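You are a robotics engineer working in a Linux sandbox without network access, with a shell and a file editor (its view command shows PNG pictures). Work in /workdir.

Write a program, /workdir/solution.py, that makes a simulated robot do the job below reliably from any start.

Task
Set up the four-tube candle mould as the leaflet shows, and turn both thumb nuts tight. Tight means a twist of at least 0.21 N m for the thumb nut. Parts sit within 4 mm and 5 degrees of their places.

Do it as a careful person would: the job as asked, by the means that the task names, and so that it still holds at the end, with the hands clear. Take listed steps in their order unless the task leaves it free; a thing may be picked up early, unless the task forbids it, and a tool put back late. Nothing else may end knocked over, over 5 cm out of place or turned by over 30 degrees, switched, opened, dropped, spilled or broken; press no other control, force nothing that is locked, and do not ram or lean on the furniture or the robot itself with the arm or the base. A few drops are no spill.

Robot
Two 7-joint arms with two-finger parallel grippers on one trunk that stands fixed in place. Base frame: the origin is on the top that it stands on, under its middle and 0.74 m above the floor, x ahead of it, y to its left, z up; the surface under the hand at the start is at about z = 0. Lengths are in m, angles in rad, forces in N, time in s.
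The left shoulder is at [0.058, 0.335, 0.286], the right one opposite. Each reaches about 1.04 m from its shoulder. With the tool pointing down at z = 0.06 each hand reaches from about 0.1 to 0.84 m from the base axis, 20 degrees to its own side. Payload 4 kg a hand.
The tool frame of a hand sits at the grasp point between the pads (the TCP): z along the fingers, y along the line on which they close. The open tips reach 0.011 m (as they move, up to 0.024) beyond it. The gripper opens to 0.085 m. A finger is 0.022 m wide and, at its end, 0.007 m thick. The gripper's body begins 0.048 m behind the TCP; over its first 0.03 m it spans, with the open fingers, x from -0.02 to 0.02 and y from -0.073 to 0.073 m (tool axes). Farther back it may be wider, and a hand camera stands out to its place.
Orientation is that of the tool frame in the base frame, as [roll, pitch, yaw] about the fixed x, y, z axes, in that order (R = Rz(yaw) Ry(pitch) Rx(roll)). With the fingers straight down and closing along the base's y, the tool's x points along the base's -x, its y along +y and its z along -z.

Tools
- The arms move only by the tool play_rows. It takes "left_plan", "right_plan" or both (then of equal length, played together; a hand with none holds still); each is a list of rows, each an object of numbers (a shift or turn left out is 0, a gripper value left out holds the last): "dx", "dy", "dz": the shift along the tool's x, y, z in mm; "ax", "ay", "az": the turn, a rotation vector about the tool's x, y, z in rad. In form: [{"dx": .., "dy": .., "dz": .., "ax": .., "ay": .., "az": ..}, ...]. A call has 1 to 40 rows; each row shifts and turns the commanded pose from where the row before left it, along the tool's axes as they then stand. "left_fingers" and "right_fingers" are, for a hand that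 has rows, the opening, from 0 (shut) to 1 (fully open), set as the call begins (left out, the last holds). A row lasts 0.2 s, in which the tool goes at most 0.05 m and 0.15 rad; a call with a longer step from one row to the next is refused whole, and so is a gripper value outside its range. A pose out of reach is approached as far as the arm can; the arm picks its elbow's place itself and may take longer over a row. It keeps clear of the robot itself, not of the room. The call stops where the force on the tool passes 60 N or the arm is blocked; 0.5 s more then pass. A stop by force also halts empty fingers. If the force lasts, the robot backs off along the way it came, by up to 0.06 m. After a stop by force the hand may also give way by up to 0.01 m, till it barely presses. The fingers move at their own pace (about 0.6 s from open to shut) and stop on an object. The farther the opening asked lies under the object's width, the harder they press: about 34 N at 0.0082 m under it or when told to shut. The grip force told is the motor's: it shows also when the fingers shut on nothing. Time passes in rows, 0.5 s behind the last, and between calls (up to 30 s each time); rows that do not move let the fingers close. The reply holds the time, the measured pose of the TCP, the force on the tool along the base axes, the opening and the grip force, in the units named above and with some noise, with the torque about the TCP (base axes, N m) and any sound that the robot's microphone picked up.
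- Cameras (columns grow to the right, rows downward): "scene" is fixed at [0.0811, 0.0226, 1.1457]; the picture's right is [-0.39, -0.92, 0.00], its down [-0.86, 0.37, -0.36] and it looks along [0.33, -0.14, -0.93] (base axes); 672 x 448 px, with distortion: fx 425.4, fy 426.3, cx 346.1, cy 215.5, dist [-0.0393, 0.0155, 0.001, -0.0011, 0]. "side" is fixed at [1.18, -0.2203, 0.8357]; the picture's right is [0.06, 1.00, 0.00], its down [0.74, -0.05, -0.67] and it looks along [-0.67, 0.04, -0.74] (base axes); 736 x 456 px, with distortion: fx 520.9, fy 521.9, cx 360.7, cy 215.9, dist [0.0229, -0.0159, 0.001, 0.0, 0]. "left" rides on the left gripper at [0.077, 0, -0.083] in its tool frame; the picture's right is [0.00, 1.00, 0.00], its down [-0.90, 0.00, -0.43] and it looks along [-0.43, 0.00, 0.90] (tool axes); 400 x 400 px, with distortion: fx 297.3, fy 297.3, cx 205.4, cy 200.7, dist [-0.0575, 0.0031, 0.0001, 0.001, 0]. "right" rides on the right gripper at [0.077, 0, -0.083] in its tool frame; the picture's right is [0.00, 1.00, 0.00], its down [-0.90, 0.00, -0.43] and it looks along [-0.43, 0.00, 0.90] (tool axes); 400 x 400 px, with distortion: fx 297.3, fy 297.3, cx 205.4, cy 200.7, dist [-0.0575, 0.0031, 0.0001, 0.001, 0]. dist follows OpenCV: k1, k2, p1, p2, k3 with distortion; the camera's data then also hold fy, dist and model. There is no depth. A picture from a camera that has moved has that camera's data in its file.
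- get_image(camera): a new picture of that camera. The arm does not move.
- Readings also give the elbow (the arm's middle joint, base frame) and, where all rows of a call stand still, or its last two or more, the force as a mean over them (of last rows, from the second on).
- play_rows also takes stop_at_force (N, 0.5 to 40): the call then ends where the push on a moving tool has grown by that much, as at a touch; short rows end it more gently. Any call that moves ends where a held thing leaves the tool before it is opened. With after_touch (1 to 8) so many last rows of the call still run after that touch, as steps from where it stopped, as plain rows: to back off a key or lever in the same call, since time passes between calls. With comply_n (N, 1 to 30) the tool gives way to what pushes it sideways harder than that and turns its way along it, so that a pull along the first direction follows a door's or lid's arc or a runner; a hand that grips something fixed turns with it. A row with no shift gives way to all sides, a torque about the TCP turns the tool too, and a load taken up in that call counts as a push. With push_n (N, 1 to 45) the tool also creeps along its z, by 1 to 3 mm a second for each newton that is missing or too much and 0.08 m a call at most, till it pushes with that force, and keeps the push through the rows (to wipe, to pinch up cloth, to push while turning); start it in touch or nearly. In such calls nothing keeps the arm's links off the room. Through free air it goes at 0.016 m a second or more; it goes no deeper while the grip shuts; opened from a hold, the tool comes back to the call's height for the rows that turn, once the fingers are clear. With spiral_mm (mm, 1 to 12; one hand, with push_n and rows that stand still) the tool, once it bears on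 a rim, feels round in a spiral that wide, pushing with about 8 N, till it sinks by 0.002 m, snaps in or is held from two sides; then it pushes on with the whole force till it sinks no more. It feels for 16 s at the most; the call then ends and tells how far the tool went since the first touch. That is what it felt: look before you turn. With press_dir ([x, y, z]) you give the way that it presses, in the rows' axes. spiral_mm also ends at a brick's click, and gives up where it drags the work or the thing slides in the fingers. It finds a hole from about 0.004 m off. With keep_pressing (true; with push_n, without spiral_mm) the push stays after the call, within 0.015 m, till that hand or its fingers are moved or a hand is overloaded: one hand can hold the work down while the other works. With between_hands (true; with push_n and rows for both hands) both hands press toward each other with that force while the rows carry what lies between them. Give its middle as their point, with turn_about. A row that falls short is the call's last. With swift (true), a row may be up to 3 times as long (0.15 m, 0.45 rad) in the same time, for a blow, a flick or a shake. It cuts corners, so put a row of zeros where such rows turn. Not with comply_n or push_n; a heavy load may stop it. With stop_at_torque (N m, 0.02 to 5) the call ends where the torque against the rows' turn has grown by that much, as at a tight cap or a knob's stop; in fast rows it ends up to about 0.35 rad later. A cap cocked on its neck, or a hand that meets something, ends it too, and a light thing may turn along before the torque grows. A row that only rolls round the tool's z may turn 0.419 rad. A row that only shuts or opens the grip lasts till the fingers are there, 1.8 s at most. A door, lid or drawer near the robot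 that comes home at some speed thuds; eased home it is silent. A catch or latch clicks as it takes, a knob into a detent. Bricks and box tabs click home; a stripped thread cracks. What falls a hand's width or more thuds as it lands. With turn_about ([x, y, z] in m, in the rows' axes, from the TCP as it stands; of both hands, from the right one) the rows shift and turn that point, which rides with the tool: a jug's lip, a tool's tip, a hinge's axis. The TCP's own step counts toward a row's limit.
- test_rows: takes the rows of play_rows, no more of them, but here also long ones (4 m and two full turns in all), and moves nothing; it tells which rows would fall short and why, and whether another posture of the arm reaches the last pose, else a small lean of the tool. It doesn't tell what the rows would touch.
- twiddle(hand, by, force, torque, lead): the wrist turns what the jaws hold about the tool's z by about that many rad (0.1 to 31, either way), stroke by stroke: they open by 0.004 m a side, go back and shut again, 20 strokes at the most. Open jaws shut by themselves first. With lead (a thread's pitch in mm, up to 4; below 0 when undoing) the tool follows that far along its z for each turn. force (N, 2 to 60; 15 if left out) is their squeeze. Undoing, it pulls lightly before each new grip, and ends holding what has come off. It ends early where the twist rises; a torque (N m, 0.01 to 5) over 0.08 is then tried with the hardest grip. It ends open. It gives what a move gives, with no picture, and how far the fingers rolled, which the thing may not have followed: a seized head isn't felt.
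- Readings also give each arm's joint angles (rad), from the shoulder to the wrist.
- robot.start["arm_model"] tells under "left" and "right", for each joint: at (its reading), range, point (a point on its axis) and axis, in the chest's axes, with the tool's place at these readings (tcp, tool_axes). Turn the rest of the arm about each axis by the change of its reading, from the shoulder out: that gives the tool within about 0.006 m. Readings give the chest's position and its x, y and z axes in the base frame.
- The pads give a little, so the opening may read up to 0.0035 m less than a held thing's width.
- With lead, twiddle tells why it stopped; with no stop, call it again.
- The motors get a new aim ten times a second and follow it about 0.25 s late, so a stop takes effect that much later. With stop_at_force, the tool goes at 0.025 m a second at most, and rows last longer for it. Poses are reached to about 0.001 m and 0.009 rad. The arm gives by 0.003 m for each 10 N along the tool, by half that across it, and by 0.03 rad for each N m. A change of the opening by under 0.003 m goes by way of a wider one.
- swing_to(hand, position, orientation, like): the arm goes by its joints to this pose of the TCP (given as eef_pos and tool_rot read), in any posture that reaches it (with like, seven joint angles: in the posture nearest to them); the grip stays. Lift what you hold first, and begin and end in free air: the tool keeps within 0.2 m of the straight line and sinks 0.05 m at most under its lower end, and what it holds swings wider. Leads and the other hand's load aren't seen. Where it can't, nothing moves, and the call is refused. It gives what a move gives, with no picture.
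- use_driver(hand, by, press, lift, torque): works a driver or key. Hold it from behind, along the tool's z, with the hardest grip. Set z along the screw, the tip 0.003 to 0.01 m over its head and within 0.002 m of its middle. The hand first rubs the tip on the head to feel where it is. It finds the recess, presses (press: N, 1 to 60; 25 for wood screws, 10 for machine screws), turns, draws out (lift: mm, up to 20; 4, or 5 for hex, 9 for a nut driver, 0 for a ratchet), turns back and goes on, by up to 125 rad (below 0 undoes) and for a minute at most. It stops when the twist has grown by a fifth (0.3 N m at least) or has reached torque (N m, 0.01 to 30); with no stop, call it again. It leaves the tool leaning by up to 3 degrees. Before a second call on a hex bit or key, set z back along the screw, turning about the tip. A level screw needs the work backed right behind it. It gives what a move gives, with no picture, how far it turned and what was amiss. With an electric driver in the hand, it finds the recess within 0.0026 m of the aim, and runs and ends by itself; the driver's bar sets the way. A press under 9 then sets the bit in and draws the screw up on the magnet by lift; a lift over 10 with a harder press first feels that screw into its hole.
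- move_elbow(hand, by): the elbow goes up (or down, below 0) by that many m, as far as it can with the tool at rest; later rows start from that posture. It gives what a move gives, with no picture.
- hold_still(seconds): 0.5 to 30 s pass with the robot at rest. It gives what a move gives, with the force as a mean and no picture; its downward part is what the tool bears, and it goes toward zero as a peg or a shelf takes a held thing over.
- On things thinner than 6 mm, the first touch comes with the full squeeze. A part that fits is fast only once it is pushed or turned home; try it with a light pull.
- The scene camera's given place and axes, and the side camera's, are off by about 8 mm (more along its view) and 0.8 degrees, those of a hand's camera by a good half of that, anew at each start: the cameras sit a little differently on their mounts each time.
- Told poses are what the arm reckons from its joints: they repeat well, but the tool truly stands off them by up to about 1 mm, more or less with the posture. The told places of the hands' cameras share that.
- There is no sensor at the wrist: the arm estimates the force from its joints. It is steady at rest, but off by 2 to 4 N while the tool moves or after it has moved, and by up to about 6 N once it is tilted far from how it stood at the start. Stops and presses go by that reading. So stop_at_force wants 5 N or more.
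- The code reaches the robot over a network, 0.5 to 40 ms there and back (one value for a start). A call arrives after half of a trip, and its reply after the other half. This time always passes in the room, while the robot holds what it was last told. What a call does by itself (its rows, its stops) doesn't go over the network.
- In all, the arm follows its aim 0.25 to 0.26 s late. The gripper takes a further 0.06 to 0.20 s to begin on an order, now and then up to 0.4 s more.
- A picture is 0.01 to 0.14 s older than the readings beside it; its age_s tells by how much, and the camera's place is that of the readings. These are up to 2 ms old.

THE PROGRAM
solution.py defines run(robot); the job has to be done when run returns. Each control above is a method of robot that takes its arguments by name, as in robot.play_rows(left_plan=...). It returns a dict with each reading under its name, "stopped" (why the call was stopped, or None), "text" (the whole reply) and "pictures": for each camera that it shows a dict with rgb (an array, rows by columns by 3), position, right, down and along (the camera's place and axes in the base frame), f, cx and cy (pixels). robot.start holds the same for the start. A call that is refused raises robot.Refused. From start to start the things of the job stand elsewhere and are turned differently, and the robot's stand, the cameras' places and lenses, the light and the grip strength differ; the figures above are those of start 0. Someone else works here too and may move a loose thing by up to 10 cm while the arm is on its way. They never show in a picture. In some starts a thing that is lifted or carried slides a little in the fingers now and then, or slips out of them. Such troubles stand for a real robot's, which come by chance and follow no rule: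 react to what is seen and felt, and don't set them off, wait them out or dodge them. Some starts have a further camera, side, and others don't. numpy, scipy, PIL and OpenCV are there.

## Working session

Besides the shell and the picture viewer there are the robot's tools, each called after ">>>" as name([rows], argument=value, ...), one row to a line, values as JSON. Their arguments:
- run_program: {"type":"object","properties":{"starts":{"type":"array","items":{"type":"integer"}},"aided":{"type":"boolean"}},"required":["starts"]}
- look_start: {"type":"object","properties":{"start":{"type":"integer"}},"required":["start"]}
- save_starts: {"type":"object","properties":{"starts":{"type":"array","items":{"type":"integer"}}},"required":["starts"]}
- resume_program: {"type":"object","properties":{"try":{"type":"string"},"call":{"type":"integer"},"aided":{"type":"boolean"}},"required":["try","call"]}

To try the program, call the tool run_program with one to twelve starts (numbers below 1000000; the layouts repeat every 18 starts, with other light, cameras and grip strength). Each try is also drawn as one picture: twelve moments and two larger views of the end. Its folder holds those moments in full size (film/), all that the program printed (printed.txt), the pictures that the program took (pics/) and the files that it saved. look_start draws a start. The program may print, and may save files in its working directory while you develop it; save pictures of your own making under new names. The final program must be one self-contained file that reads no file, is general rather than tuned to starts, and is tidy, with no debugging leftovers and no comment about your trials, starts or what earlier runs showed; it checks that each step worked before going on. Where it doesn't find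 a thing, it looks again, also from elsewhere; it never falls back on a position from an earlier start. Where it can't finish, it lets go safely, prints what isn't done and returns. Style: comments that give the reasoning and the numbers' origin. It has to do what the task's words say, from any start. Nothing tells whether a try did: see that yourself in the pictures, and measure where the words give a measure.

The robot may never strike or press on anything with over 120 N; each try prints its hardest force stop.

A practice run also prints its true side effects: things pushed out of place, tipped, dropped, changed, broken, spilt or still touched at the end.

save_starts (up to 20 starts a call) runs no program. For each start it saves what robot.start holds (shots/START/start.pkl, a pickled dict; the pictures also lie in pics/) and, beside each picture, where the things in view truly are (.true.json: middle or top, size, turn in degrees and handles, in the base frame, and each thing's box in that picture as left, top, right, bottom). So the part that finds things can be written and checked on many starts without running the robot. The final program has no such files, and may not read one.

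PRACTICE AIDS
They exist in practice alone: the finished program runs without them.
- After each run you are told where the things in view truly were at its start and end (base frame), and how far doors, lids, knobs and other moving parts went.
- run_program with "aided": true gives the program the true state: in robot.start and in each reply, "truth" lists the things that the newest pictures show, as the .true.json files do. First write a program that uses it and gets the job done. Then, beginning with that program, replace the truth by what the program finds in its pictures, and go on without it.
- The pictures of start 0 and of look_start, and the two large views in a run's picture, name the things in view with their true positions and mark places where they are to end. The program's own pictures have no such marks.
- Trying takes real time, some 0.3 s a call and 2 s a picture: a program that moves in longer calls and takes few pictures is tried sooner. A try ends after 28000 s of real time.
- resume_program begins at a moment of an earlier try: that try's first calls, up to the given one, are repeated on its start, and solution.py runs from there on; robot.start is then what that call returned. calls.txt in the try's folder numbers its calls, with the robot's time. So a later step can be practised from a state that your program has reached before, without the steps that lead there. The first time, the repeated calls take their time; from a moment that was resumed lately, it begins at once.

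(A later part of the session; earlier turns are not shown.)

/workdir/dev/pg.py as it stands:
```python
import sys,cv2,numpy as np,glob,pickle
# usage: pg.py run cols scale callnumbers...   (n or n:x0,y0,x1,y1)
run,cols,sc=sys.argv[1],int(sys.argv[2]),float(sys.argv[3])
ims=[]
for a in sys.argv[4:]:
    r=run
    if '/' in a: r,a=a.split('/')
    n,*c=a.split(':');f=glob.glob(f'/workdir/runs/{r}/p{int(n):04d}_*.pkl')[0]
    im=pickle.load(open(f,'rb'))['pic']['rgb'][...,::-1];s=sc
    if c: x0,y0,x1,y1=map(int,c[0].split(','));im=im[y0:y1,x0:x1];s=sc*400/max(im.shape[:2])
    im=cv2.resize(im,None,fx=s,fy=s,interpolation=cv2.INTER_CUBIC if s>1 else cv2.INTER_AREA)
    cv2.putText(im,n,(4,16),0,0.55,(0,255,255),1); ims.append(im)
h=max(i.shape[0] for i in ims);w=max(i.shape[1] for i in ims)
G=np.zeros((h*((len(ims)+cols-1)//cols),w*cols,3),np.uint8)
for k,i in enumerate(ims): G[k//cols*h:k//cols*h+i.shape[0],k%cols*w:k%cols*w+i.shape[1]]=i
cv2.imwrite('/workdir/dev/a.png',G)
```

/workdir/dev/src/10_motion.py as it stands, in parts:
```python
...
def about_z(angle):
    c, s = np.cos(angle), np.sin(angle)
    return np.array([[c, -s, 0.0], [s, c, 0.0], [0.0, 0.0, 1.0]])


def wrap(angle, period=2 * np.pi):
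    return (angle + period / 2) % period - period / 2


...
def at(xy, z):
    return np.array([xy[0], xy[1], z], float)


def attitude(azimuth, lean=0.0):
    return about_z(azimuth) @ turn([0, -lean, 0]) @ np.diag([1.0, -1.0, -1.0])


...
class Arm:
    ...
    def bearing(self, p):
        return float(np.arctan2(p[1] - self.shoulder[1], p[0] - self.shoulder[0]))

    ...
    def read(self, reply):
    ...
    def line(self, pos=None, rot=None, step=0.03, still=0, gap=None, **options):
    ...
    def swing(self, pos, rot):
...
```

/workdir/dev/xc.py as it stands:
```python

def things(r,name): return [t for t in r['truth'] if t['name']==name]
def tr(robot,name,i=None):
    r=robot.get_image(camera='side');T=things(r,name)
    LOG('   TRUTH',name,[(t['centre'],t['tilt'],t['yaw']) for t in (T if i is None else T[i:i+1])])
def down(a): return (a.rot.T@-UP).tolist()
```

View /workdir/runs/006_start6/film.png

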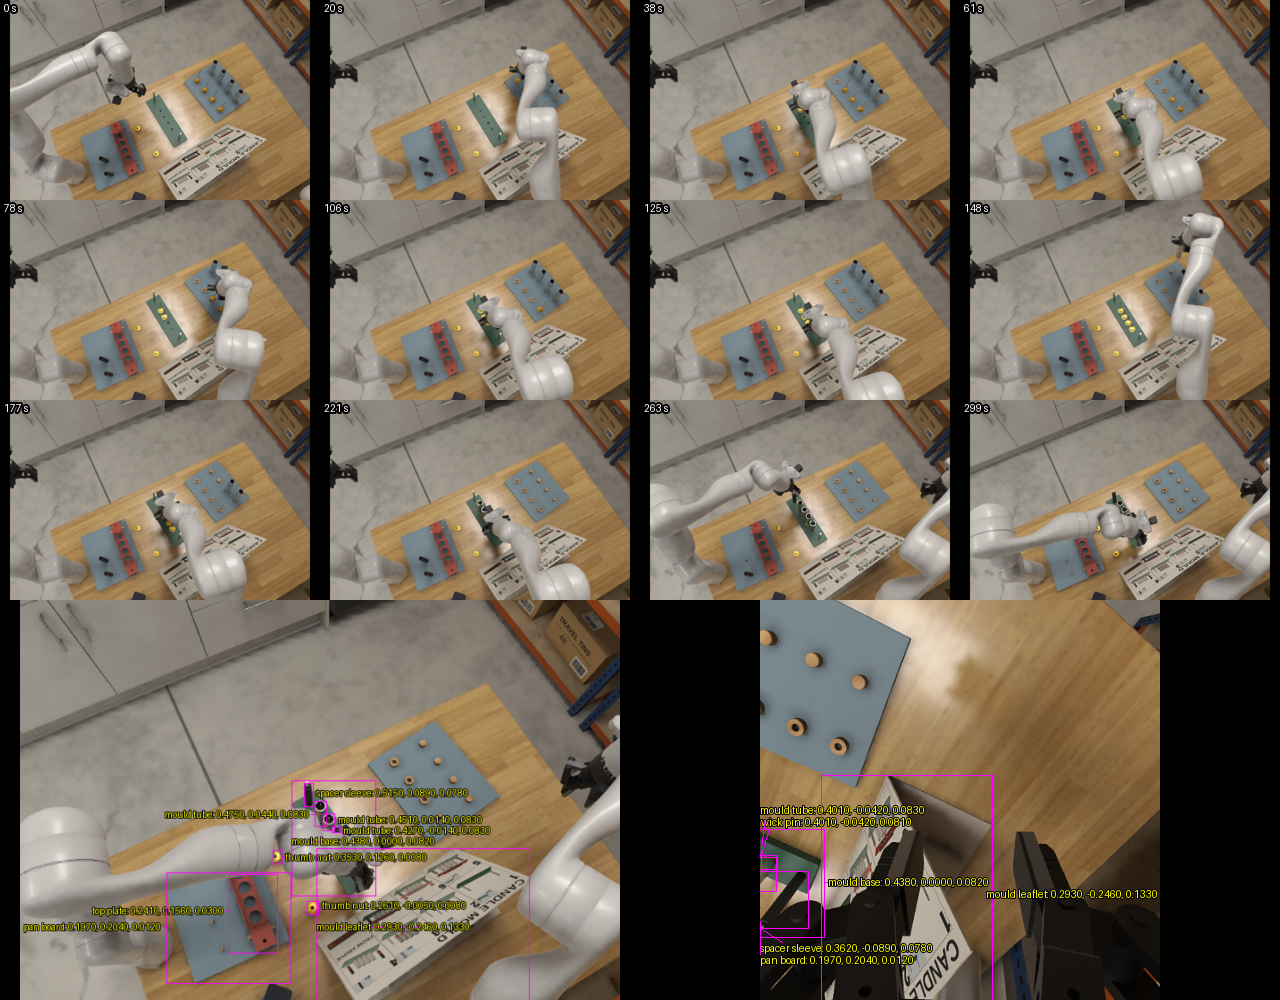

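View /workdir/dev/leaf.png

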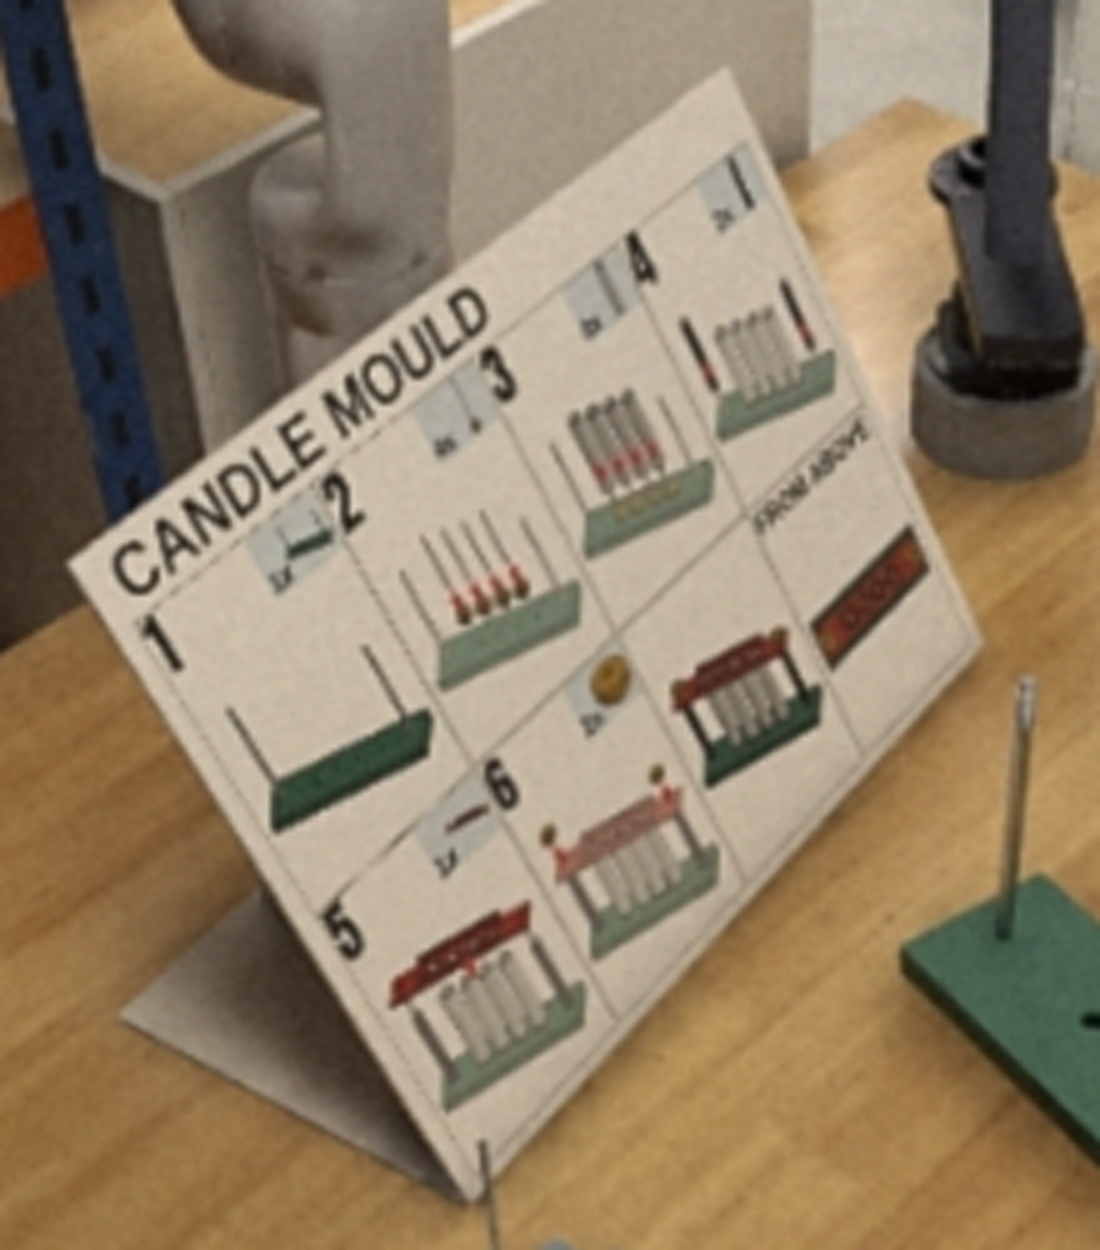

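```bash
cd /workdir; cat dev/tab.py; python3 -c "
import pickle
d=pickle.load(open('runs/006_start6/p0002_scene.pkl','rb'))
for t in d['truth']: print(t)
"; dev/lg 006_start6 | tail -22
```

```text
import json,glob
def truth(s):
    T={}
    for f in sorted(glob.glob(f'shots/{s}/pics/*.true.json')):
        for t in json.load(open(f))['things']:
            T[(t['name'],tuple(t.get('centre',t.get('top',[0]))))]=t
    return list(T.values())
if __name__=='__main__':
  for s in range(18):
    print('---',s)
    T=truth(s)
    names=sorted(set(t['name'] for t in T))
    for n in names:
        L=[t for t in T if t['name']==n]
        print('  ',n,L[0]['size'],[ (t['centre'][0],t['centre'][1],t['foot_top_z'][0],t['yaw']) for t in (L if len(L)<3 else [L[0],L[-1]])], [t['tilt'] for t in L if t['tilt']], [k for k in L[0] if k not in('name','centre','size','yaw','tilt','foot_top_z','box')] or '')
{'name': 'mould base', 'centre': [0.438, 0.0, 0.082], 'size': [0.28, 0.08, 0.164], 'yaw': -131.0, 'tilt': 0, 'foot_top_z': [0.0, 0.164]}
{'name': 'wick pin', 'centre': [0.476, 0.043, 0.081], 'size': [0.029, 0.029, 0.144], 'yaw': 172.0, 'tilt': 0, 'foot_top_z': [0.009, 0.153]}
{'name': 'mould tube', 'centre': [0.778, -0.155, 0.069], 'size': [0.027, 0.027, 0.12], 'yaw': 143.0, 'tilt': 0, 'foot_top_z': [0.009, 0.129]}
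{'name': 'wick pin', 'centre': [0.45, 0.014, 0.081], 'size': [0.029, 0.029, 0.144], 'yaw': 175.0, 'tilt': 0, 'foot_top_z': [0.009, 0.153]}
{'name': 'mould tube', 'centre': [0.738, -0.207, 0.069], 'size': [0.027, 0.027, 0.12], 'yaw': 143.0, 'tilt': 0, 'foot_top_z': [0.009, 0.129]}
{'name': 'wick pin', 'centre': [0.427, -0.014, 0.081], 'size': [0.029, 0.029, 0.144], 'yaw': -173.0, 'tilt': 0, 'foot_top_z': [0.009, 0.153]}
{'name': 'mould tube', 'centre': [0.698, -0.26, 0.069], 'size': [0.027, 0.027, 0.12], 'yaw': 143.0, 'tilt': 0, 'foot_top_z': [0.009, 0.129]}
{'name': 'wick pin', 'centre': [0.401, -0.043, 0.081], 'size': [0.029, 0.029, 0.144], 'yaw': -176.0, 'tilt': 0, 'foot_top_z': [0.009, 0.153]}
{'name': 'mould tube', 'centre': [0.658, -0.312, 0.069], 'size': [0.027, 0.027, 0.12], 'yaw': 143.0, 'tilt': 0, 'foot_top_z': [0.009, 0.129]}
{'name': 'top plate', 'centre': [0.241, 0.156, 0.03], 'size': [0.27, 0.052, 0.018], 'yaw': -138.0, 'tilt': 0, 'foot_top_z': [0.021, 0.039]}
{'name': 'spacer sleeve', 'centre': [0.155, 0.214, 0.068], 'size': [0.019, 0.019, 0.117], 'yaw': 132.0, 'tilt': 0, 'foot_top_z': [0.009, 0.126]}
{'name': 'spacer sleeve', 'centre': [0.103, 0.167, 0.068], 'size': [0.019, 0.019, 0.117], 'yaw': 132.0, 'tilt': 0, 'foot_top_z': [0.009, 0.126]}
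{'name': 'thumb nut', 'centre': [0.353, 0.126, 0.008], 'size': [0.03, 0.03, 0.015], 'yaw': 63.0, 'tilt': 0, 'foot_top_z': [0.0, 0.015]}
{'name': 'thumb nut', 'centre': [0.261, -0.005, 0.008], 'size': [0.03, 0.03, 0.015], 'yaw': 133.0, 'tilt': 0, 'foot_top_z': [0.0, 0.015]}
{'name': 'tube board', 'centre': [0.686, -0.209, 0.012], 'size': [0.24, 0.28, 0.023], 'yaw': 143.0, 'tilt': 0, 'foot_top_z': [0.0, 0.023]}
{'name': 'mould leaflet', 'centre': [0.293, -0.246, 0.133], 'size': [0.42, 0.193, 0.265], 'yaw': 141.0, 'tilt': 0, 'foot_top_z': [0.0, 0.265]}
 TRUTH spacer sleeve [([0.515, 0.089, 0.2], 0, 23.0)]
#99 [260] l {stop_at_force: 8, n: 27} p [516. 89.9 124.9] r [-3.138 -0.398 -0.484] F [2.8 1.1 1.2] g 18.7 32.6 STOP27 touch
 TRUTH spacer sleeve [([0.515, 0.089, 0.078], 0, 23.0)]
#101 [262] l {f: 0.471, n: 3} p [515.8 89.5 124.9] r [-3.138 -0.398 -0.484] F [1.1 1.3 0. ] g 39.6 0.1
#102 [263] l {n: 4} p [515.1 89.7 220.2] r [-3.138 -0.398 -0.484] F [1.5 0.3 0.4] g 39.6 0.0
 TRUTH spacer sleeve [([0.515, 0.089, 0.078], 0, 23.0)]
#105 [272] swing l {} p [103.1 167. 240.2] r [ 3.141 -0.4 0.992] F [ 3.4 -0.1 -0.5] g 39.6 0.2 q [ 1.43 0.02 -0.23 2.16 0.2 1.32 -2.73]
#106 [272] l {f: 0.529, n: 2} p [102.8 167.4 189.8] r [ 3.142 -0.401 0.991] F [1.8 1.2 0.8] g 44.6 0.0
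#108 [274] l {n: 4} p [103.5 167.2 115.1] r [-3.142 -0.4 0.991] F [ 1.2 0. -0.1] g 44.6 0.0
#109 [275] l {f: 0.0, n: 3} p [103.5 167.2 115.1] r [-3.142 -0.4 0.991] F [1.1 0.2 0. ] g 18.4 32.5
#110 [277] l {n: 7} p [103.5 167.3 300.1] r [-3.142 -0.398 0.991] F [ 2.8 1.2 -1.1] g 18.4 32.6
#112 [286] swing l {} p [360.5 -88.7 299.4] r [-3.138 -0.4 -0.948] F [-0.2 1.8 0. ] g 18.4 32.4 q [ 0.92 0.24 -0.03 1.69 0.02 0.81 -0.02]
#113 [286] l {n: 2} p [360.9 -89.2 275.8] r [-3.138 -0.4 -0.948] F [ 1. -0.3 -1.2] g 18.4 32.8
 TRUTH spacer sleeve [([0.36, -0.09, 0.228], 0, 20.0)]
#116 [287] l {n: 1} p [363.2 -89.7 275.7] r [-3.138 -0.4 -0.946] F [0.6 0.2 0.4] g 18.4 33.2
#117 [291] l {stop_at_force: 6, n: 15} p [362.8 -89.1 246.4] r [-3.138 -0.4 -0.948] F [1.9 0.3 1.2] g 18.4 32.9
 TRUTH spacer sleeve [([0.362, -0.09, 0.199], 0, 20.0)]
#119 [297] l {stop_at_force: 8, n: 27} p [362.4 -88.8 125.1] r [-3.138 -0.4 -0.948] F [1.3 1.6 3.6] g 18.4 33.1 STOP27 touch
 TRUTH spacer sleeve [([0.362, -0.09, 0.078], 0, 20.0)]
#121 [298] l {f: 0.471, n: 3} p [362.4 -88.8 125. ] r [-3.138 -0.4 -0.948] F [1.8 1. 3. ] g 40.0 0.0
#122 [299] l {n: 4} p [362.6 -88.3 220.1] r [-3.138 -0.4 -0.948] F [ 1.2 1.1 -1.6] g 40.0 0.0
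 TRUTH spacer sleeve [([0.362, -0.089, 0.078], 0, 20.0)]
```

```bash
cd /workdir/dev; cat > x3.py <<'EOF'
def run(robot):
    L=Arm(robot,'left');R=Arm(robot,'right')
    c=np.array([.438,0,0]);yaw=np.radians(-130.7);u=about_z(yaw)[:,0]
    p=np.array([.241,.156,0]);py=np.radians(-138)
    L.line(at(L.aim,.3))
    az=L.bearing(p)+wrap(py-L.bearing(p),np.pi);A=attitude(az,0)
    L.swing(at(p,.24),A);L.line(gap=.075);robot.get_image(camera='left')
    L.line(at(p,.12));robot.get_image(camera='left')
    L.line(at(p,.036),still=1);robot.get_image(camera='left');robot.get_image(camera='scene')
    L.line(gap=0,still=2);robot.get_image(camera='left');tr(robot,'top plate')
    L.line(at(p,.24));robot.get_image(camera='left');tr(robot,'top plate')
    A=attitude(az+wrap(yaw-az,np.pi),0)
    L.swing(at(c,.24),A);robot.get_image(camera='left');tr(robot,'top plate')
    R.swing(at(c+[.17,-.17,0],.25),attitude(-.75,-.35));robot.get_image(camera='right')
    L.line(at(c,.185),still=1);robot.get_image(camera='left');robot.get_image(camera='right');tr(robot,'top plate')
    L.line(at(c,.14),step=.003,stop_at_force=6);tr(robot,'top plate');robot.get_image(camera='left');robot.get_image(camera='right')
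    if L.pos[2]>.155:
        L.line(push_n=8,spiral_mm=3,still=2);tr(robot,'top plate')
    if L.pos[2]>.155:
        L.line(push_n=8,spiral_mm=3,still=2);tr(robot,'top plate')
    L.line(gap=.07,still=2);L.line(at(L.aim,.24));robot.get_image(camera='left');robot.get_image(camera='right');tr(robot,'top plate');tr(robot,'mould tube')
EOF
cat src/10_motion.py xc.py x3.py devlog.py > ../solution.py
```

```text
(no output)
```

>>> resume_program(try="006_start6", call=236, aided=true)

```text
start 6: the program ran to its end; ended at 331 s after 36 calls; force stops 0; side effects: none; picture: runs/007_start6/film.png
truly, at the start (base frame, m): mould base middle [0.438, 0.0, 0.082], turned -131.0 degrees; wick pin middle [0.699, -0.094, 0.083], turned 143.0 degrees; mould tube middle [0.778, -0.155, 0.069], turned 143.0 degrees; wick pin middle [0.659, -0.147, 0.083], turned 143.0 degrees; mould tube middle [0.738, -0.207, 0.069], turned 143.0 degrees; wick pin middle [0.619, -0.199, 0.083], turned 143.0 degrees; mould tube middle [0.698, -0.26, 0.069], turned 143.0 degrees; wick pin middle [0.579, -0.251, 0.083], turned 143.0 degrees; mould tube middle [0.658, -0.312, 0.069], turned 143.0 degrees; top plate middle [0.241, 0.156, 0.03], turned -138.0 degrees; spacer sleeve middle [0.155, 0.214, 0.068], turned 132.0 degrees; spacer sleeve middle [0.103, 0.167, 0.068], turned 132.0 degrees; thumb nut middle [0.353, 0.126, 0.008], turned 63.0 degrees; thumb nut middle [0.261, -0.005, 0.008], turned 133.0 degrees; stock carton middle [0.077, -0.789, 0.311], turned 136.0 degrees; pan board middle [0.197, 0.204, 0.012], turned 132.0 degrees
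truly, at the end (base frame, m): mould base middle [0.438, 0.0, 0.082], turned -131.0 degrees; wick pin middle [0.475, 0.043, 0.081], turned 173.0 degrees; mould tube middle [0.475, 0.044, 0.083], turned 179.0 degrees; wick pin middle [0.451, 0.014, 0.081], turned 176.0 degrees; mould tube middle [0.451, 0.014, 0.083], turned -178.0 degrees; wick pin middle [0.427, -0.014, 0.081], turned -174.0 degrees; mould tube middle [0.427, -0.014, 0.083], turned -175.0 degrees; wick pin middle [0.401, -0.042, 0.081], turned -176.0 degrees; mould tube middle [0.401, -0.042, 0.083], turned -171.0 degrees; top plate middle [0.438, 0.001, 0.145], turned -131.0 degrees; spacer sleeve middle [0.515, 0.089, 0.078], turned 23.0 degrees; spacer sleeve middle [0.362, -0.089, 0.078], turned 20.0 degrees; thumb nut middle [0.353, 0.126, 0.008], turned 63.0 degrees; thumb nut middle [0.261, -0.005, 0.008], turned 133.0 degrees; tube board middle [0.686, -0.209, 0.012], turned 143.0 degrees; mould leaflet middle [0.293, -0.246, 0.133], turned 141.0 degrees
```

```bash
cd /workdir; dev/lg 007_start6; grep PIC runs/007_start6/log.txt | tr '\n' ' '
```

```text
#1 [301] l {n: 3} p [363. -88.1 299.9] r [-3.138 -0.4 -0.948] F [ 0.8 1.2 -1.2] g 40.0 0.1
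#2 [306] swing l {} p [240.4 155.5 240.2] r [ 3.138 -0.001 0.737] F [ 3.1 2.1 -0.1] g 40.0 0.1 q [ 0.86 -0.06 0.09 2.15 0.01 1.05 -1.51]
#3 [307] l {f: 0.882, n: 1} p [241.7 155.8 240.3] r [ 3.138 -0.001 0.737] F [ 2.6 1.1 -0.7] g 75.2 0.1
#5 [308] l {n: 4} p [240.4 156.3 119.9] r [3.141 0. 0.736] F [2. 0.2 0. ] g 75.2 0.0
#7 [309] l {n: 4} p [240.7 156.6 35.9] r [3.14 0. 0.736] F [ 2.9 0.8 -1.3] g 75.2 0.0
#10 [311] l {f: 0.0, n: 3} p [240.6 156.5 36.1] r [ 3.138 -0.002 0.736] F [ 0.9 0.7 -1.2] g 51.8 32.3
 TRUTH top plate [([0.241, 0.156, 0.03], 0, -138.0)]
#13 [313] l {n: 7} p [240.9 156.1 240.1] r [ 3.138 -0.002 0.736] F [ 1.3 -0.2 -3.1] g 51.8 33.2
 TRUTH top plate [([0.241, 0.155, 0.234], 0, -138.0)]
#16 [316] swing l {} p [437.9 -0.2 239.5] r [3.138 0. 0.86 ] F [-0.7 0.6 -2.3] g 51.8 32.8 q [ 0.74 0.51 0.04 1.4 -0.02 1.23 -1.56]
 TRUTH top plate [([0.437, -0.001, 0.234], 0, -131.0)]
#19 [319] swing r {} p [ 607.7 -169.3 250.2] r [ 3.138 0.349 -0.749] F [ 0.3 0.6 -0.2] g 40.0 0.1 q [ 0.31 0.88 0.51 0.79 -0.61 1.81 -0.74]
#21 [320] l {n: 3} p [438. -0.4 184.9] r [-3.14 -0.002 0.86 ] F [ 1.8 -0.1 -3. ] g 51.8 32.8
 TRUTH top plate [([0.437, -0.001, 0.179], 0, -131.0)]
#25 [323] l {stop_at_force: 6, n: 15} p [438.3 0.3 156.7] r [-3.14 -0.002 0.86 ] F [ 2.8 0.9 -1.2] g 51.8 32.4 STOP12 touch
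 TRUTH top plate [([0.438, -0.001, 0.151], 0, -131.0)]
#29 [329] l {push_n: 8, spiral_mm: 3, n: 3} p [439. 2.1 150.8] r [ 3.14 -0.005 0.864] F [ 0.6 0. -0.7] g 51.8 32.7 the left tool went since the first touch: [0.0004, 0.002, -0.0061] STOP3 it sank and bears again, or is held from two sides
 TRUTH top plate [([0.438, 0.001, 0.145], 0, -131.0)]
#31 [330] l {f: 0.824, n: 3} p [439. 2.1 150.8] r [ 3.14 -0.005 0.864] F [0.5 1.1 1.2] g 70.6 0.1
#32 [331] l {n: 3} p [439. 2.2 240.5] r [ 3.138 -0.005 0.864] F [1.6 2.3 0.6] g 70.6 0.2
 TRUTH top plate [([0.438, 0.001, 0.145], 0, -131.0)]
 TRUTH mould tube [([0.475, 0.044, 0.083], 0, 179.0), ([0.451, 0.014, 0.083], 0, -178.0), ([0.427, -0.014, 0.083], 0, -175.0), ([0.401, -0.042, 0.083], 0, -171.0)]
#4 PIC left #6 PIC left #8 PIC left #9 PIC scene #11 PIC left #12 PIC side #14 PIC left #15 PIC side #17 PIC left #18 PIC side #20 PIC right #22 PIC left #23 PIC right #24 PIC side #26 PIC side #27 PIC left #28 PIC right #30 PIC side #33 PIC left #34 PIC right #35 PIC side #36 PIC side 
```

```bash
cd /workdir; python3 dev/pg.py 007_start6 4 1.0 4 6 8 14 17 20 22 23 27 28 33 34
```

```text
(no output)
```

View /workdir/dev/a.png

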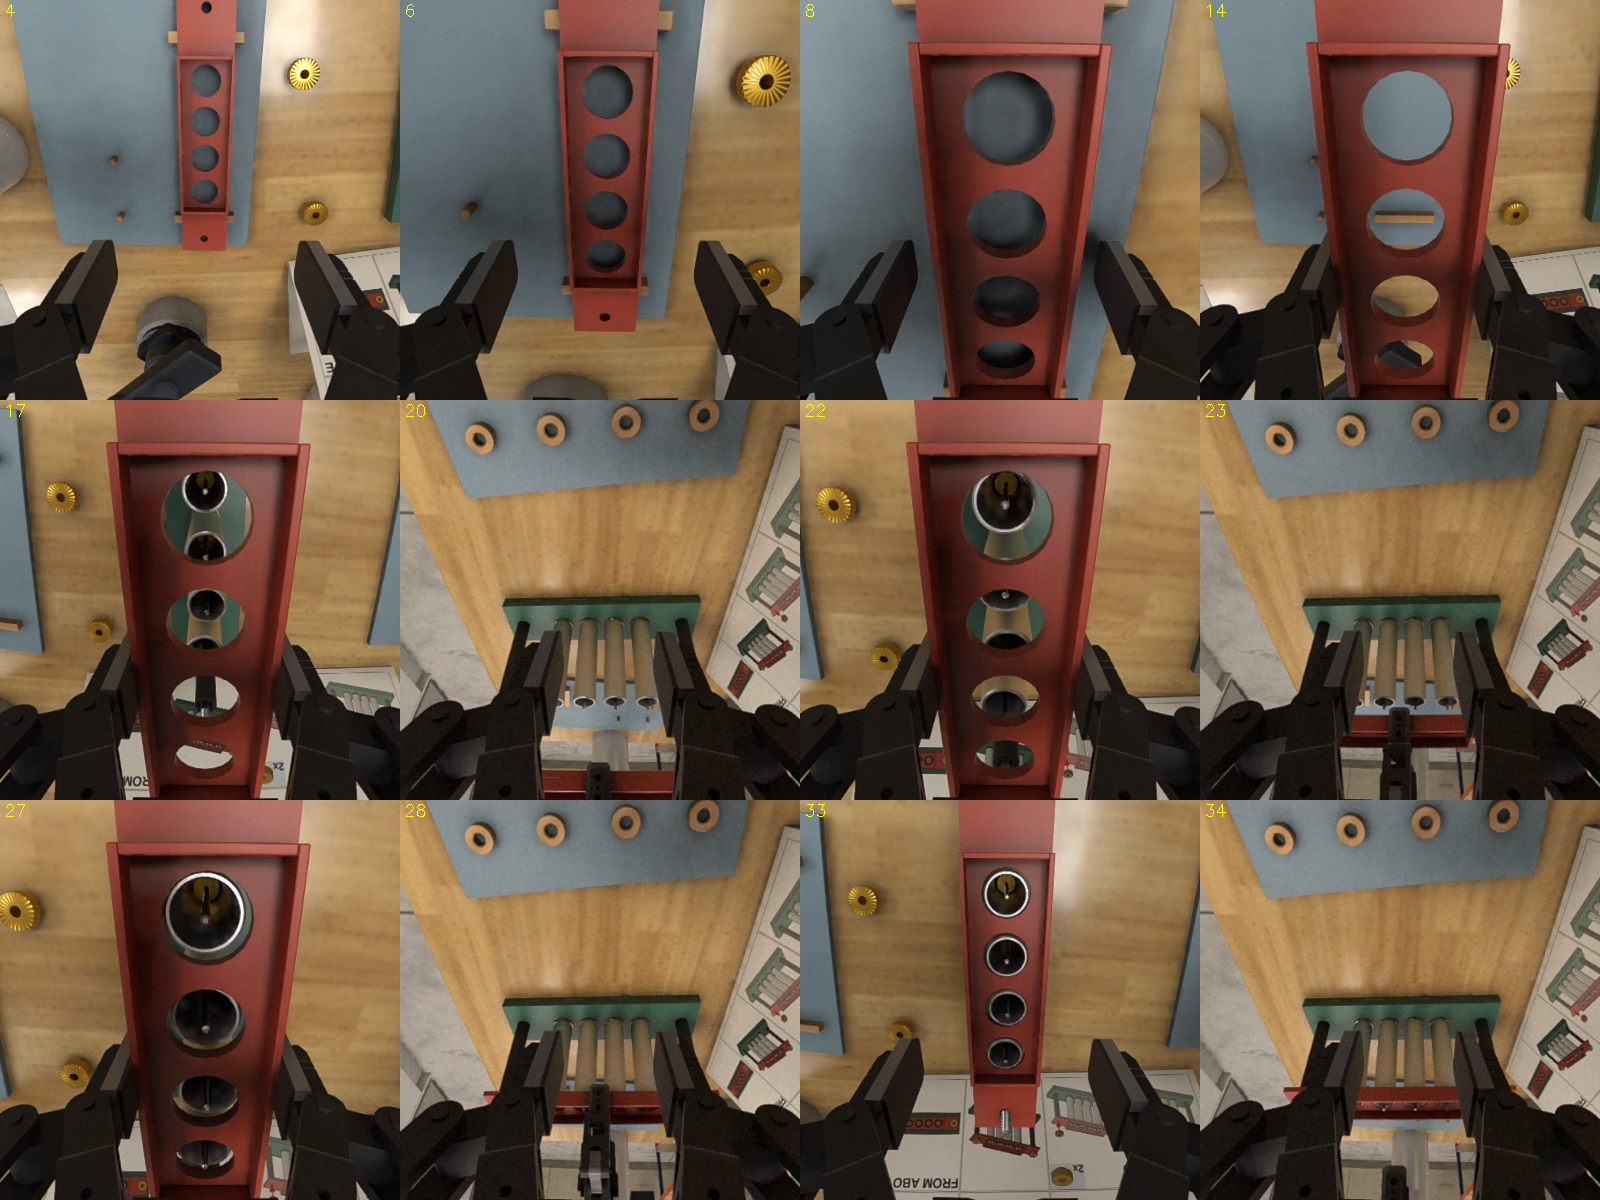

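```bash
cd /workdir/dev; tail -1 ../runs/007_start6/calls.txt; cat > x4.py <<'EOF'
def run(robot):
    L=Arm(robot,'left');R=Arm(robot,'right')
    R.swing([0.58,-0.45,0.36],attitude(-0.2))
    c=np.array([.4382,0.0003,0]);yaw=np.radians(-130.7);u=about_z(yaw)[:,0]
    nuts=[np.array([.353,.126,0]),np.array([.261,-.005,0])];studs=[c+u*k*.118 for k in(-1,1)]
    for i in range(2):
        p=nuts[i];s=studs[i];A=attitude(L.bearing(p),0)
        L.swing(at(p,.24),A);L.line(at(p,.08),gap=.05);robot.get_image(camera='left')
        L.line(at(p,.026),still=1);robot.get_image(camera='left')
        L.line(gap=0,still=2);tr(robot,'thumb nut')
        L.line(at(p,.24));robot.get_image(camera='left')
        A=attitude(L.bearing(s),0)
        L.swing(at(s,.24),A);robot.get_image(camera='left');tr(robot,'thumb nut')
        L.line(at(s+[.002*i,0,0],.197),still=1);robot.get_image(camera='left')
        L.line(at(L.aim,.17),step=.002,stop_at_force=6);tr(robot,'thumb nut');robot.get_image(camera='left')
        if i: L.line(push_n=8,spiral_mm=3,still=2);tr(robot,'thumb nut')
        for k in range(8):
            L.read(robot.twiddle(hand='left',by=6.28 if k==0 else 31,lead=1.25,torque=.35));tr(robot,'thumb nut');robot.get_image(camera='left')
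            if L.reply['stopped']:break
        L.aim,L.aim_rot=L.pos,L.rot
        L.line(gap=.05,still=1);L.line(at(L.aim,.24));robot.get_image(camera='left');tr(robot,'mould base')
EOF
cat src/10_motion.py xc.py x4.py devlog.py > ../solution.py
```

```text
272 331.3 s get_image
```

>>> resume_program(try="007_start6", call=272, aided=true)

```text
start 6: the program ran to its end; ended at 764 s after 69 calls; force stops 0; side effects: none; picture: runs/008_start6/film.png
truly, at the start (base frame, m): mould base middle [0.438, 0.0, 0.082], turned -131.0 degrees; wick pin middle [0.699, -0.094, 0.083], turned 143.0 degrees; mould tube middle [0.778, -0.155, 0.069], turned 143.0 degrees; wick pin middle [0.659, -0.147, 0.083], turned 143.0 degrees; mould tube middle [0.738, -0.207, 0.069], turned 143.0 degrees; wick pin middle [0.619, -0.199, 0.083], turned 143.0 degrees; mould tube middle [0.698, -0.26, 0.069], turned 143.0 degrees; wick pin middle [0.579, -0.251, 0.083], turned 143.0 degrees; mould tube middle [0.658, -0.312, 0.069], turned 143.0 degrees; top plate middle [0.241, 0.156, 0.03], turned -138.0 degrees; spacer sleeve middle [0.155, 0.214, 0.068], turned 132.0 degrees; spacer sleeve middle [0.103, 0.167, 0.068], turned 132.0 degrees; thumb nut middle [0.353, 0.126, 0.008], turned 63.0 degrees; thumb nut middle [0.261, -0.005, 0.008], turned 133.0 degrees; stock carton middle [0.077, -0.789, 0.311], turned 136.0 degrees; pan board middle [0.197, 0.204, 0.012], turned 132.0 degrees
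truly, at the end (base frame, m): mould base middle [0.438, 0.0, 0.082], turned -131.0 degrees; wick pin middle [0.475, 0.043, 0.081], turned 173.0 degrees; mould tube middle [0.475, 0.043, 0.083], turned 179.0 degrees; wick pin middle [0.451, 0.014, 0.081], turned 176.0 degrees; mould tube middle [0.451, 0.014, 0.083], turned -178.0 degrees; wick pin middle [0.427, -0.015, 0.081], turned -174.0 degrees; mould tube middle [0.427, -0.015, 0.083], turned -175.0 degrees; wick pin middle [0.401, -0.043, 0.081], turned -176.0 degrees; mould tube middle [0.401, -0.043, 0.083], turned -171.0 degrees; top plate middle [0.438, 0.001, 0.145], turned -131.0 degrees; spacer sleeve middle [0.515, 0.089, 0.077], turned 23.0 degrees; spacer sleeve middle [0.362, -0.09, 0.077], turned 20.0 degrees; thumb nut middle [0.515, 0.089, 0.149], turned 45.0 degrees; thumb nut middle [0.362, -0.09, 0.149], turned 113.0 degrees; mould leaflet middle [0.293, -0.246, 0.133], turned 141.0 degrees; pan board middle [0.197, 0.204, 0.012], turned 132.0 degrees
```

```bash
cd /workdir; grep -v PIC runs/008_start6/log.txt | sed 's/  */ /g; s/ q \[[^]]*\]//' | tr -d "'" | cut -c1-420; grep 'PIC left' runs/008_start6/log.txt | tr '\n' ' '
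```

```text
#1 [335] swing r {} p [ 579.8 -449.7 359.8] r [-3.141 0.002 -0.204] F [0. 1.8 0.1] M [-0.35 -0.07 -0.09] g 40.0 0.0
#2 [340] swing l {} p [353.3 125.9 240.2] r [ 3.141 -0.004 -0.607] F [ 1. -0.1 -0.1] M [-0.05 -0.05 -0.05] g 70.6 0.0
#3 [342] play_ l {left_fingers: 0.588, n: 6} p [353. 125.8 79.7] r [-3.14 -0.002 -0.607] F [1.6 0.1 0.2] M [-0.01 0.07 0.06] g 50.4 0.1
#5 [343] play_ l {n: 3} p [352.2 126.4 26. ] r [-3.14 -0.002 -0.607] F [0.6 0.3 1.9] M [ 0.07 -0.26 -0.04] g 50.4 0.0
#7 [344] play_ l {left_fingers: 0.0, n: 3} p [353.2 126.7 26. ] r [-3.14 -0.004 -0.607] F [1.1 1.3 0.5] M [-0.18 -0.28 -0.14] g 29.5 33.0
 TRUTH thumb nut [([0.353, 0.126, 0.008], 0, 63.0), ([0.261, -0.005, 0.008], 0, 133.0)]
#9 [347] play_ l {n: 8} p [352.5 126.1 240.8] r [ 3.141 -0.004 -0.607] F [ 0.1 1.5 -0.1] M [-0.1 -0.11 -0.19] g 29.5 32.7
#11 [349] swing l {} p [516. 89.9 240. ] r [ 3.14 -0.002 -0.487] F [ 1.3 0.7 -1.2] M [-0.15 0. 0.06] g 29.5 32.9
 TRUTH thumb nut [([0.515, 0.089, 0.222], 0, 70.0), ([0.261, -0.005, 0.008], 0, 133.0)]
#14 [350] play_ l {n: 3} p [515. 90. 196.7] r [ 3.14 -0.003 -0.487] F [ 2.5 2.2 -0.1] M [-0.4 0.06 -0.13] g 29.5 32.8
#16 [353] play_ l {stop_at_force: 6, n: 14} p [515.7 90.7 175.2] r [-3.142 -0.002 -0.487] F [ 4. 1.2 -0.8] M [ 0.05 0.22 -0.07] g 29.5 32.5 stopped in row 13 (left hand): the force on the tool changed by as much as was asked; the commanded pose now lies on the rows line, as far along as the tool got
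 TRUTH thumb nut [([0.515, 0.089, 0.157], 0, 70.0), ([0.261, -0.005, 0.008], 0, 133.0)]
#19 [375] twidd l {by: 6.28, lead: 1.25, torque: 0.35} p [515.3 90.7 173.6] r [-3.14 0.002 2.655] F [ 0.4 1.2 -0.5] M [-0.26 -0.2 0. ] g 43.9 0.0 fingers rolled: 6.283 strokes: 3
 TRUTH thumb nut [([0.515, 0.089, 0.156], 0, 74.0), ([0.261, -0.005, 0.008], 0, 133.0)]
#22 [448] twidd l {by: 31, lead: 1.25, torque: 0.35} p [516.1 89.9 170.5] r [ 3.14 -0.009 2.302] F [ 1.3 1.2 -2.4] M [-0.31 0.1 0.13] g 43.9 0.1 fingers rolled: 16.057 strokes: 6
 TRUTH thumb nut [([0.515, 0.089, 0.153], 0, -124.0), ([0.261, -0.005, 0.008], 0, 133.0)]
#25 [520] twidd l {by: 31, lead: 1.25, torque: 0.35} p [515.1 90.8 167.7] r [3.136 0.009 2.292] F [ 0.2 1.7 -1.4] M [-0.35 -0.11 -0.21] g 43.9 0.0 fingers rolled: 15.708 strokes: 6
 TRUTH thumb nut [([0.515, 0.089, 0.149], 0, 57.0), ([0.261, -0.005, 0.008], 0, 133.0)]
#28 [540] twidd l {by: 31, lead: 1.25, torque: 0.35} p [515.2 90.8 167.6] r [-3.138 -0.002 -1.033] F [ 2.3 0.7 -0.2] M [ 0.05 -0.04 -0.04] g 43.9 0.1 fingers rolled: 0.017 strokes: 2 stopped: the twist at the wrist rose to the torque asked for
 TRUTH thumb nut [([0.515, 0.089, 0.149], 0, 45.0), ([0.261, -0.005, 0.008], 0, 133.0)]
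#31 [541] play_ l {left_fingers: 0.588, n: 2} p [515.2 90.8 167.6] r [-3.138 -0.002 -1.033] F [ 2.3 0.6 -0.6] M [ 0.08 -0.04 -0.02] g 50.0 0.2
#32 [542] play_ l {n: 3} p [515.3 91.4 240.4] r [-3.137 -0.004 -1.033] F [ 1.3 2.6 -1.1] M [-0.42 0.07 -0.02] g 50.0 0.0
 TRUTH mould base [([0.438, 0.0, 0.082], 0, -131.0)]
#35 [545] swing l {} p [260.6 -4.7 239.8] r [-3.138 0.003 -1.031] F [ 1.2 -0.4 0.2] M [-0.1 0.07 -0.11] g 50.0 0.0
#36 [547] play_ l {left_fingers: 0.588, n: 6} p [261.3 -5.1 79.6] r [ 3.142 0.002 -1.031] F [ 4. 0.3 -0.5] M [-0.06 0.29 0.06] g 50.0 0.1
#38 [548] play_ l {n: 3} p [261.1 -4.8 25.5] r [ 3.142 0. -1.031] F [0. 0.5 0.2] M [ 0.08 -0.22 -0.03] g 50.0 0.1
#40 [549] play_ l {left_fingers: 0.0, n: 3} p [261.2 -4.9 25.6] r [ 3.142 0. -1.031] F [0.5 0.9 1.2] M [ 0.01 -0.19 -0.02] g 29.2 32.9
 TRUTH thumb nut [([0.515, 0.089, 0.149], 0, 45.0), ([0.26, -0.006, 0.008], 1, 134.0)]
#42 [551] play_ l {n: 8} p [260.3 -4.9 240.9] r [ 3.141 -0.002 -1.031] F [ 1.9 0. -0.4] M [ 0.08 0.16 -0.06] g 29.2 33.4
#44 [553] swing l {} p [361.5 -88.5 239.5] r [ 3.138 -0.002 -0.946] F [ 3.7 0.3 -0.4] M [-0.2 0.46 -0.07] g 29.2 32.8
 TRUTH thumb nut [([0.515, 0.089, 0.149], 0, 45.0), ([0.36, -0.089, 0.222], 1, 139.0)]
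#47 [554] play_ l {n: 3} p [363.1 -89.4 197.2] r [ 3.138 -0.002 -0.948] F [ 2. 0.9 -2.3] M [-0.08 0.23 0.05] g 29.2 32.5
#49 [558] play_ l {stop_at_force: 6, n: 14} p [362.7 -89. 174.6] r [ 3.14 -0.002 -0.948] F [1.2 0.3 0. ] M [ 0.05 0.06 -0.07] g 29.2 32.8 stopped in row 14 (left hand): the force on the tool changed by as much as was asked; the commanded pose now lies on the rows line, as far along as the tool got
 TRUTH thumb nut [([0.515, 0.089, 0.149], 0, 45.0), ([0.362, -0.09, 0.157], 0, 139.0)]
#52 [575] play_ l {push_n: 8, spiral_mm: 3, n: 3} p [361.6 -88.2 174.1] r [ 3.142 -0.017 -0.916] F [ 3.7 -5.8 7.7] M [ 0.16 -0.09 -0.07] g 28.8 32.5 the left tool went since the first touch: [-0.001, 0.0009, -0.0004]
 TRUTH thumb nut [([0.515, 0.09, 0.15], 0, 45.0), ([0.361, -0.089, 0.157], 0, 142.0)]
#54 [597] twidd l {by: 6.28, lead: 1.25, torque: 0.35} p [363.3 -90.2 173.6] r [3.138 0.017 2.216] F [ 1.2 1. -0.9] M [-0.2 -0.1 -0.08] g 43.9 0.1 fingers rolled: 6.283 strokes: 3
 TRUTH thumb nut [([0.515, 0.089, 0.149], 0, 45.0), ([0.362, -0.09, 0.156], 0, 142.0)]
#57 [670] twidd l {by: 31, lead: 1.25, torque: 0.35} p [362.1 -88.6 171.4] r [3.129 0.016 1.862] F [ 0.3 1.5 -1.4] M [-0.14 -0.11 0.17] g 43.2 0.1 fingers rolled: 16.057 strokes: 6
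 TRUTH thumb nut [([0.515, 0.089, 0.149], 0, 45.0), ([0.362, -0.09, 0.153], 0, -58.0)]
#60 [741] twidd l {by: 31, lead: 1.25, torque: 0.35} p [362.4 -88.9 169.7] r [-3.134 0.022 1.852] F [ 1.5 -0.4 0.1] M [0.16 0.18 0.01] g 44.3 0.0 fingers rolled: 15.708 strokes: 6
 TRUTH thumb nut [([0.515, 0.089, 0.149], 0, 46.0), ([0.362, -0.09, 0.149], 0, 122.0)]
#63 [762] twidd l {by: 31, lead: 1.25, torque: 0.35} p [362.3 -89.1 170. ] r [-3.14 -0.019 -1.419] F [ 0.6 -0.1 -1.4] M [ 0.05 -0.13 0.07] g 44.3 0.0 fingers rolled: 0.017 strokes: 2 stopped: the twist at the wrist rose to the torque asked for
 TRUTH thumb nut [([0.515, 0.089, 0.149], 0, 45.0), ([0.362, -0.09, 0.149], 0, 113.0)]
#66 [763] play_ l {left_fingers: 0.588, n: 2} p [362.3 -89.1 169.9] r [-3.14 -0.019 -1.419] F [ 0.9 0.1 -1.3] M [ 0.04 -0.08 0.09] g 50.4 0.0
#67 [764] play_ l {n: 3} p [362.3 -88.8 239.9] r [-3.138 -0.019 -1.419] F [0.3 0. 1.4] M [ 0.08 -0.06 -0.12] g 50.4 0.0
 TRUTH mould base [([0.438, 0.0, 0.082], 0, -131.0)]
#4 PIC left #6 PIC left #10 PIC left #12 PIC left #15 PIC left #18 PIC left #21 PIC left #24 PIC left #27 PIC left #30 PIC left #33 PIC left #37 PIC left #39 PIC left #43 PIC left #45 PIC left #48 PIC left #51 PIC left #56 PIC left #59 PIC left #62 PIC left #65 PIC left #68 PIC left 
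```

```bash
cd /workdir/dev; ls -l --time-style=full-iso ../runs/008_start6 | awk '{print $7,$9}' | sort | sed -n '2p;3p;$p'; tail -1 ../runs/008_start6/calls.txt; python3 pg.py 008_start6 4 1.0 4 6 12 15 18 21 30 33; cat > x5.py <<'EOF'
def run(robot):
    L=Arm(robot,'left')
    s=L.pos.copy();L.swing(s,attitude(L.bearing(s),0))
    L.line(at(s,.168),still=1)
    for t in(.25,.35,.5,.7,1.0,1.5):
        L.read(robot.twiddle(hand='left',by=2,lead=1.25,torque=t));tr(robot,'thumb nut',1);tr(robot,'mould base')
    L.aim,L.aim_rot=L.pos,L.rot
    L.line(gap=0,still=3)
    for k in range(14):
        L.line(rot=L.aim_rot@about_z(-.04),still=2);tr(robot,'thumb nut',1)
    for k in range(14):
        L.line(rot=L.aim_rot@about_z(.04),still=2);tr(robot,'thumb nut',1)
    L.line(gap=.05,still=1);L.line(at(L.aim,.24))
EOF
cat src/10_motion.py xc.py x5.py devlog.py > ../solution.py
```

```text
00:00:00.000000000 calls.txt
00:00:00.000000000 film.png
11:56:33.759347171 film
341 764.4 s get_image
```

View /workdir/dev/a.png

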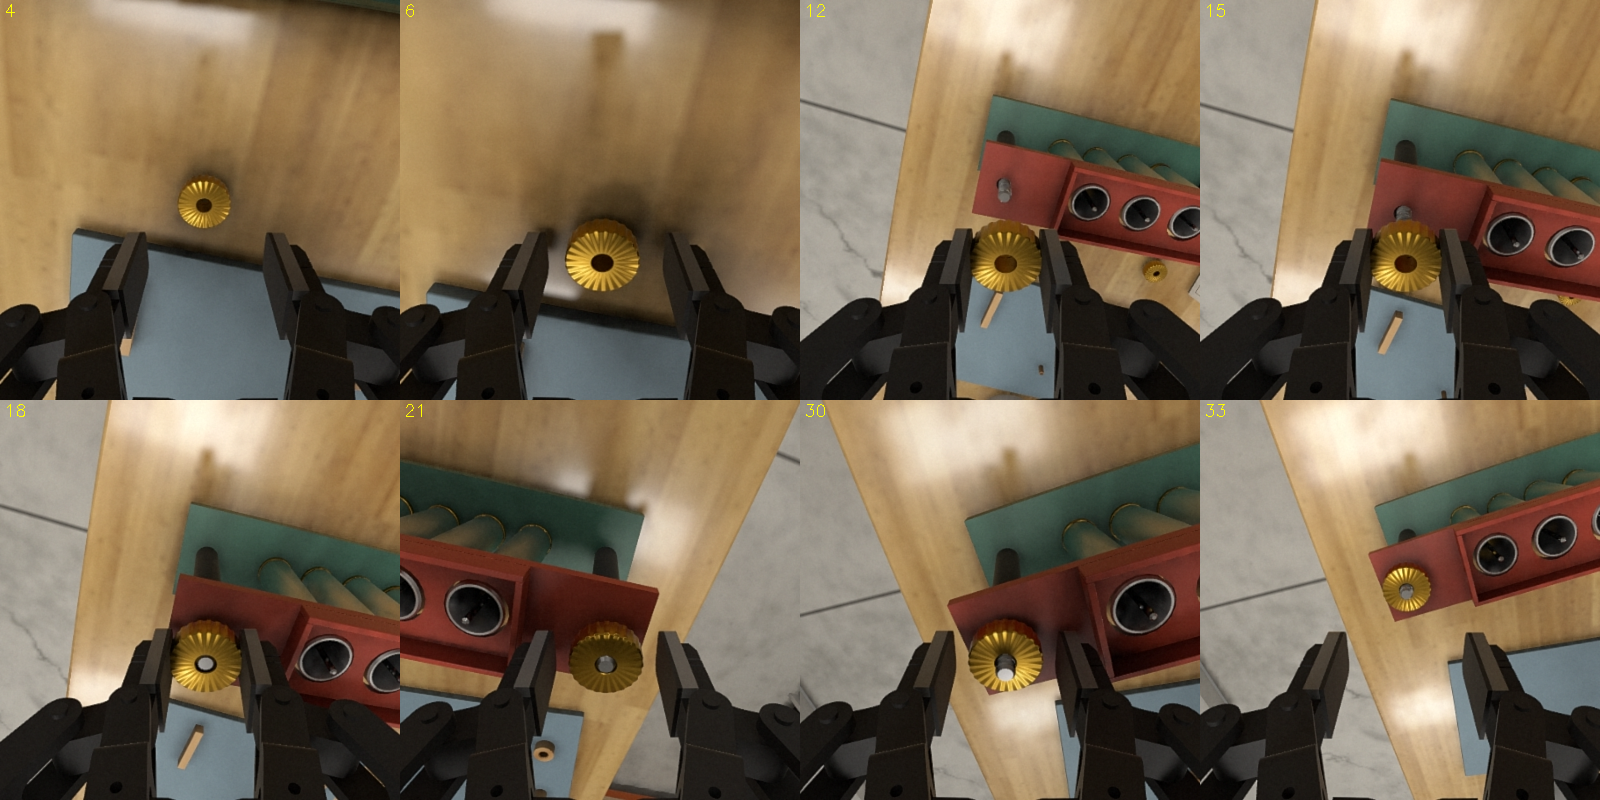

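>>> resume_program(try="008_start6", call=341, aided=true)

```text
start 6: the program ran to its end; ended at 922 s after 79 calls; force stops 0; side effects: none; picture: runs/009_start6/film.png
truly, at the start (base frame, m): mould base middle [0.438, 0.0, 0.082], turned -131.0 degrees; wick pin middle [0.699, -0.094, 0.083], turned 143.0 degrees; mould tube middle [0.778, -0.155, 0.069], turned 143.0 degrees; wick pin middle [0.659, -0.147, 0.083], turned 143.0 degrees; mould tube middle [0.738, -0.207, 0.069], turned 143.0 degrees; wick pin middle [0.619, -0.199, 0.083], turned 143.0 degrees; mould tube middle [0.698, -0.26, 0.069], turned 143.0 degrees; wick pin middle [0.579, -0.251, 0.083], turned 143.0 degrees; mould tube middle [0.658, -0.312, 0.069], turned 143.0 degrees; top plate middle [0.241, 0.156, 0.03], turned -138.0 degrees; spacer sleeve middle [0.155, 0.214, 0.068], turned 132.0 degrees; spacer sleeve middle [0.103, 0.167, 0.068], turned 132.0 degrees; thumb nut middle [0.353, 0.126, 0.008], turned 63.0 degrees; thumb nut middle [0.261, -0.005, 0.008], turned 133.0 degrees; stock carton middle [0.077, -0.789, 0.311], turned 136.0 degrees; pan board middle [0.197, 0.204, 0.012], turned 132.0 degrees
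truly, at the end (base frame, m): mould base middle [0.438, 0.0, 0.082], turned -131.0 degrees; wick pin middle [0.475, 0.043, 0.081], turned 173.0 degrees; mould tube middle [0.475, 0.043, 0.083], turned 179.0 degrees; wick pin middle [0.451, 0.014, 0.081], turned 176.0 degrees; mould tube middle [0.451, 0.014, 0.083], turned -178.0 degrees; wick pin middle [0.427, -0.015, 0.081], turned -174.0 degrees; mould tube middle [0.427, -0.015, 0.083], turned -175.0 degrees; wick pin middle [0.401, -0.043, 0.081], turned -176.0 degrees; mould tube middle [0.401, -0.043, 0.083], turned -171.0 degrees; top plate middle [0.438, 0.001, 0.145], turned -131.0 degrees; spacer sleeve middle [0.515, 0.089, 0.077], turned 23.0 degrees; spacer sleeve middle [0.362, -0.09, 0.077], turned 20.0 degrees; thumb nut middle [0.515, 0.089, 0.149], turned 46.0 degrees; thumb nut middle [0.361, -0.09, 0.149], turned 112.0 degrees; mould leaflet middle [0.293, -0.246, 0.133], turned 141.0 degrees; pan board middle [0.197, 0.204, 0.012], turned 132.0 degrees
```

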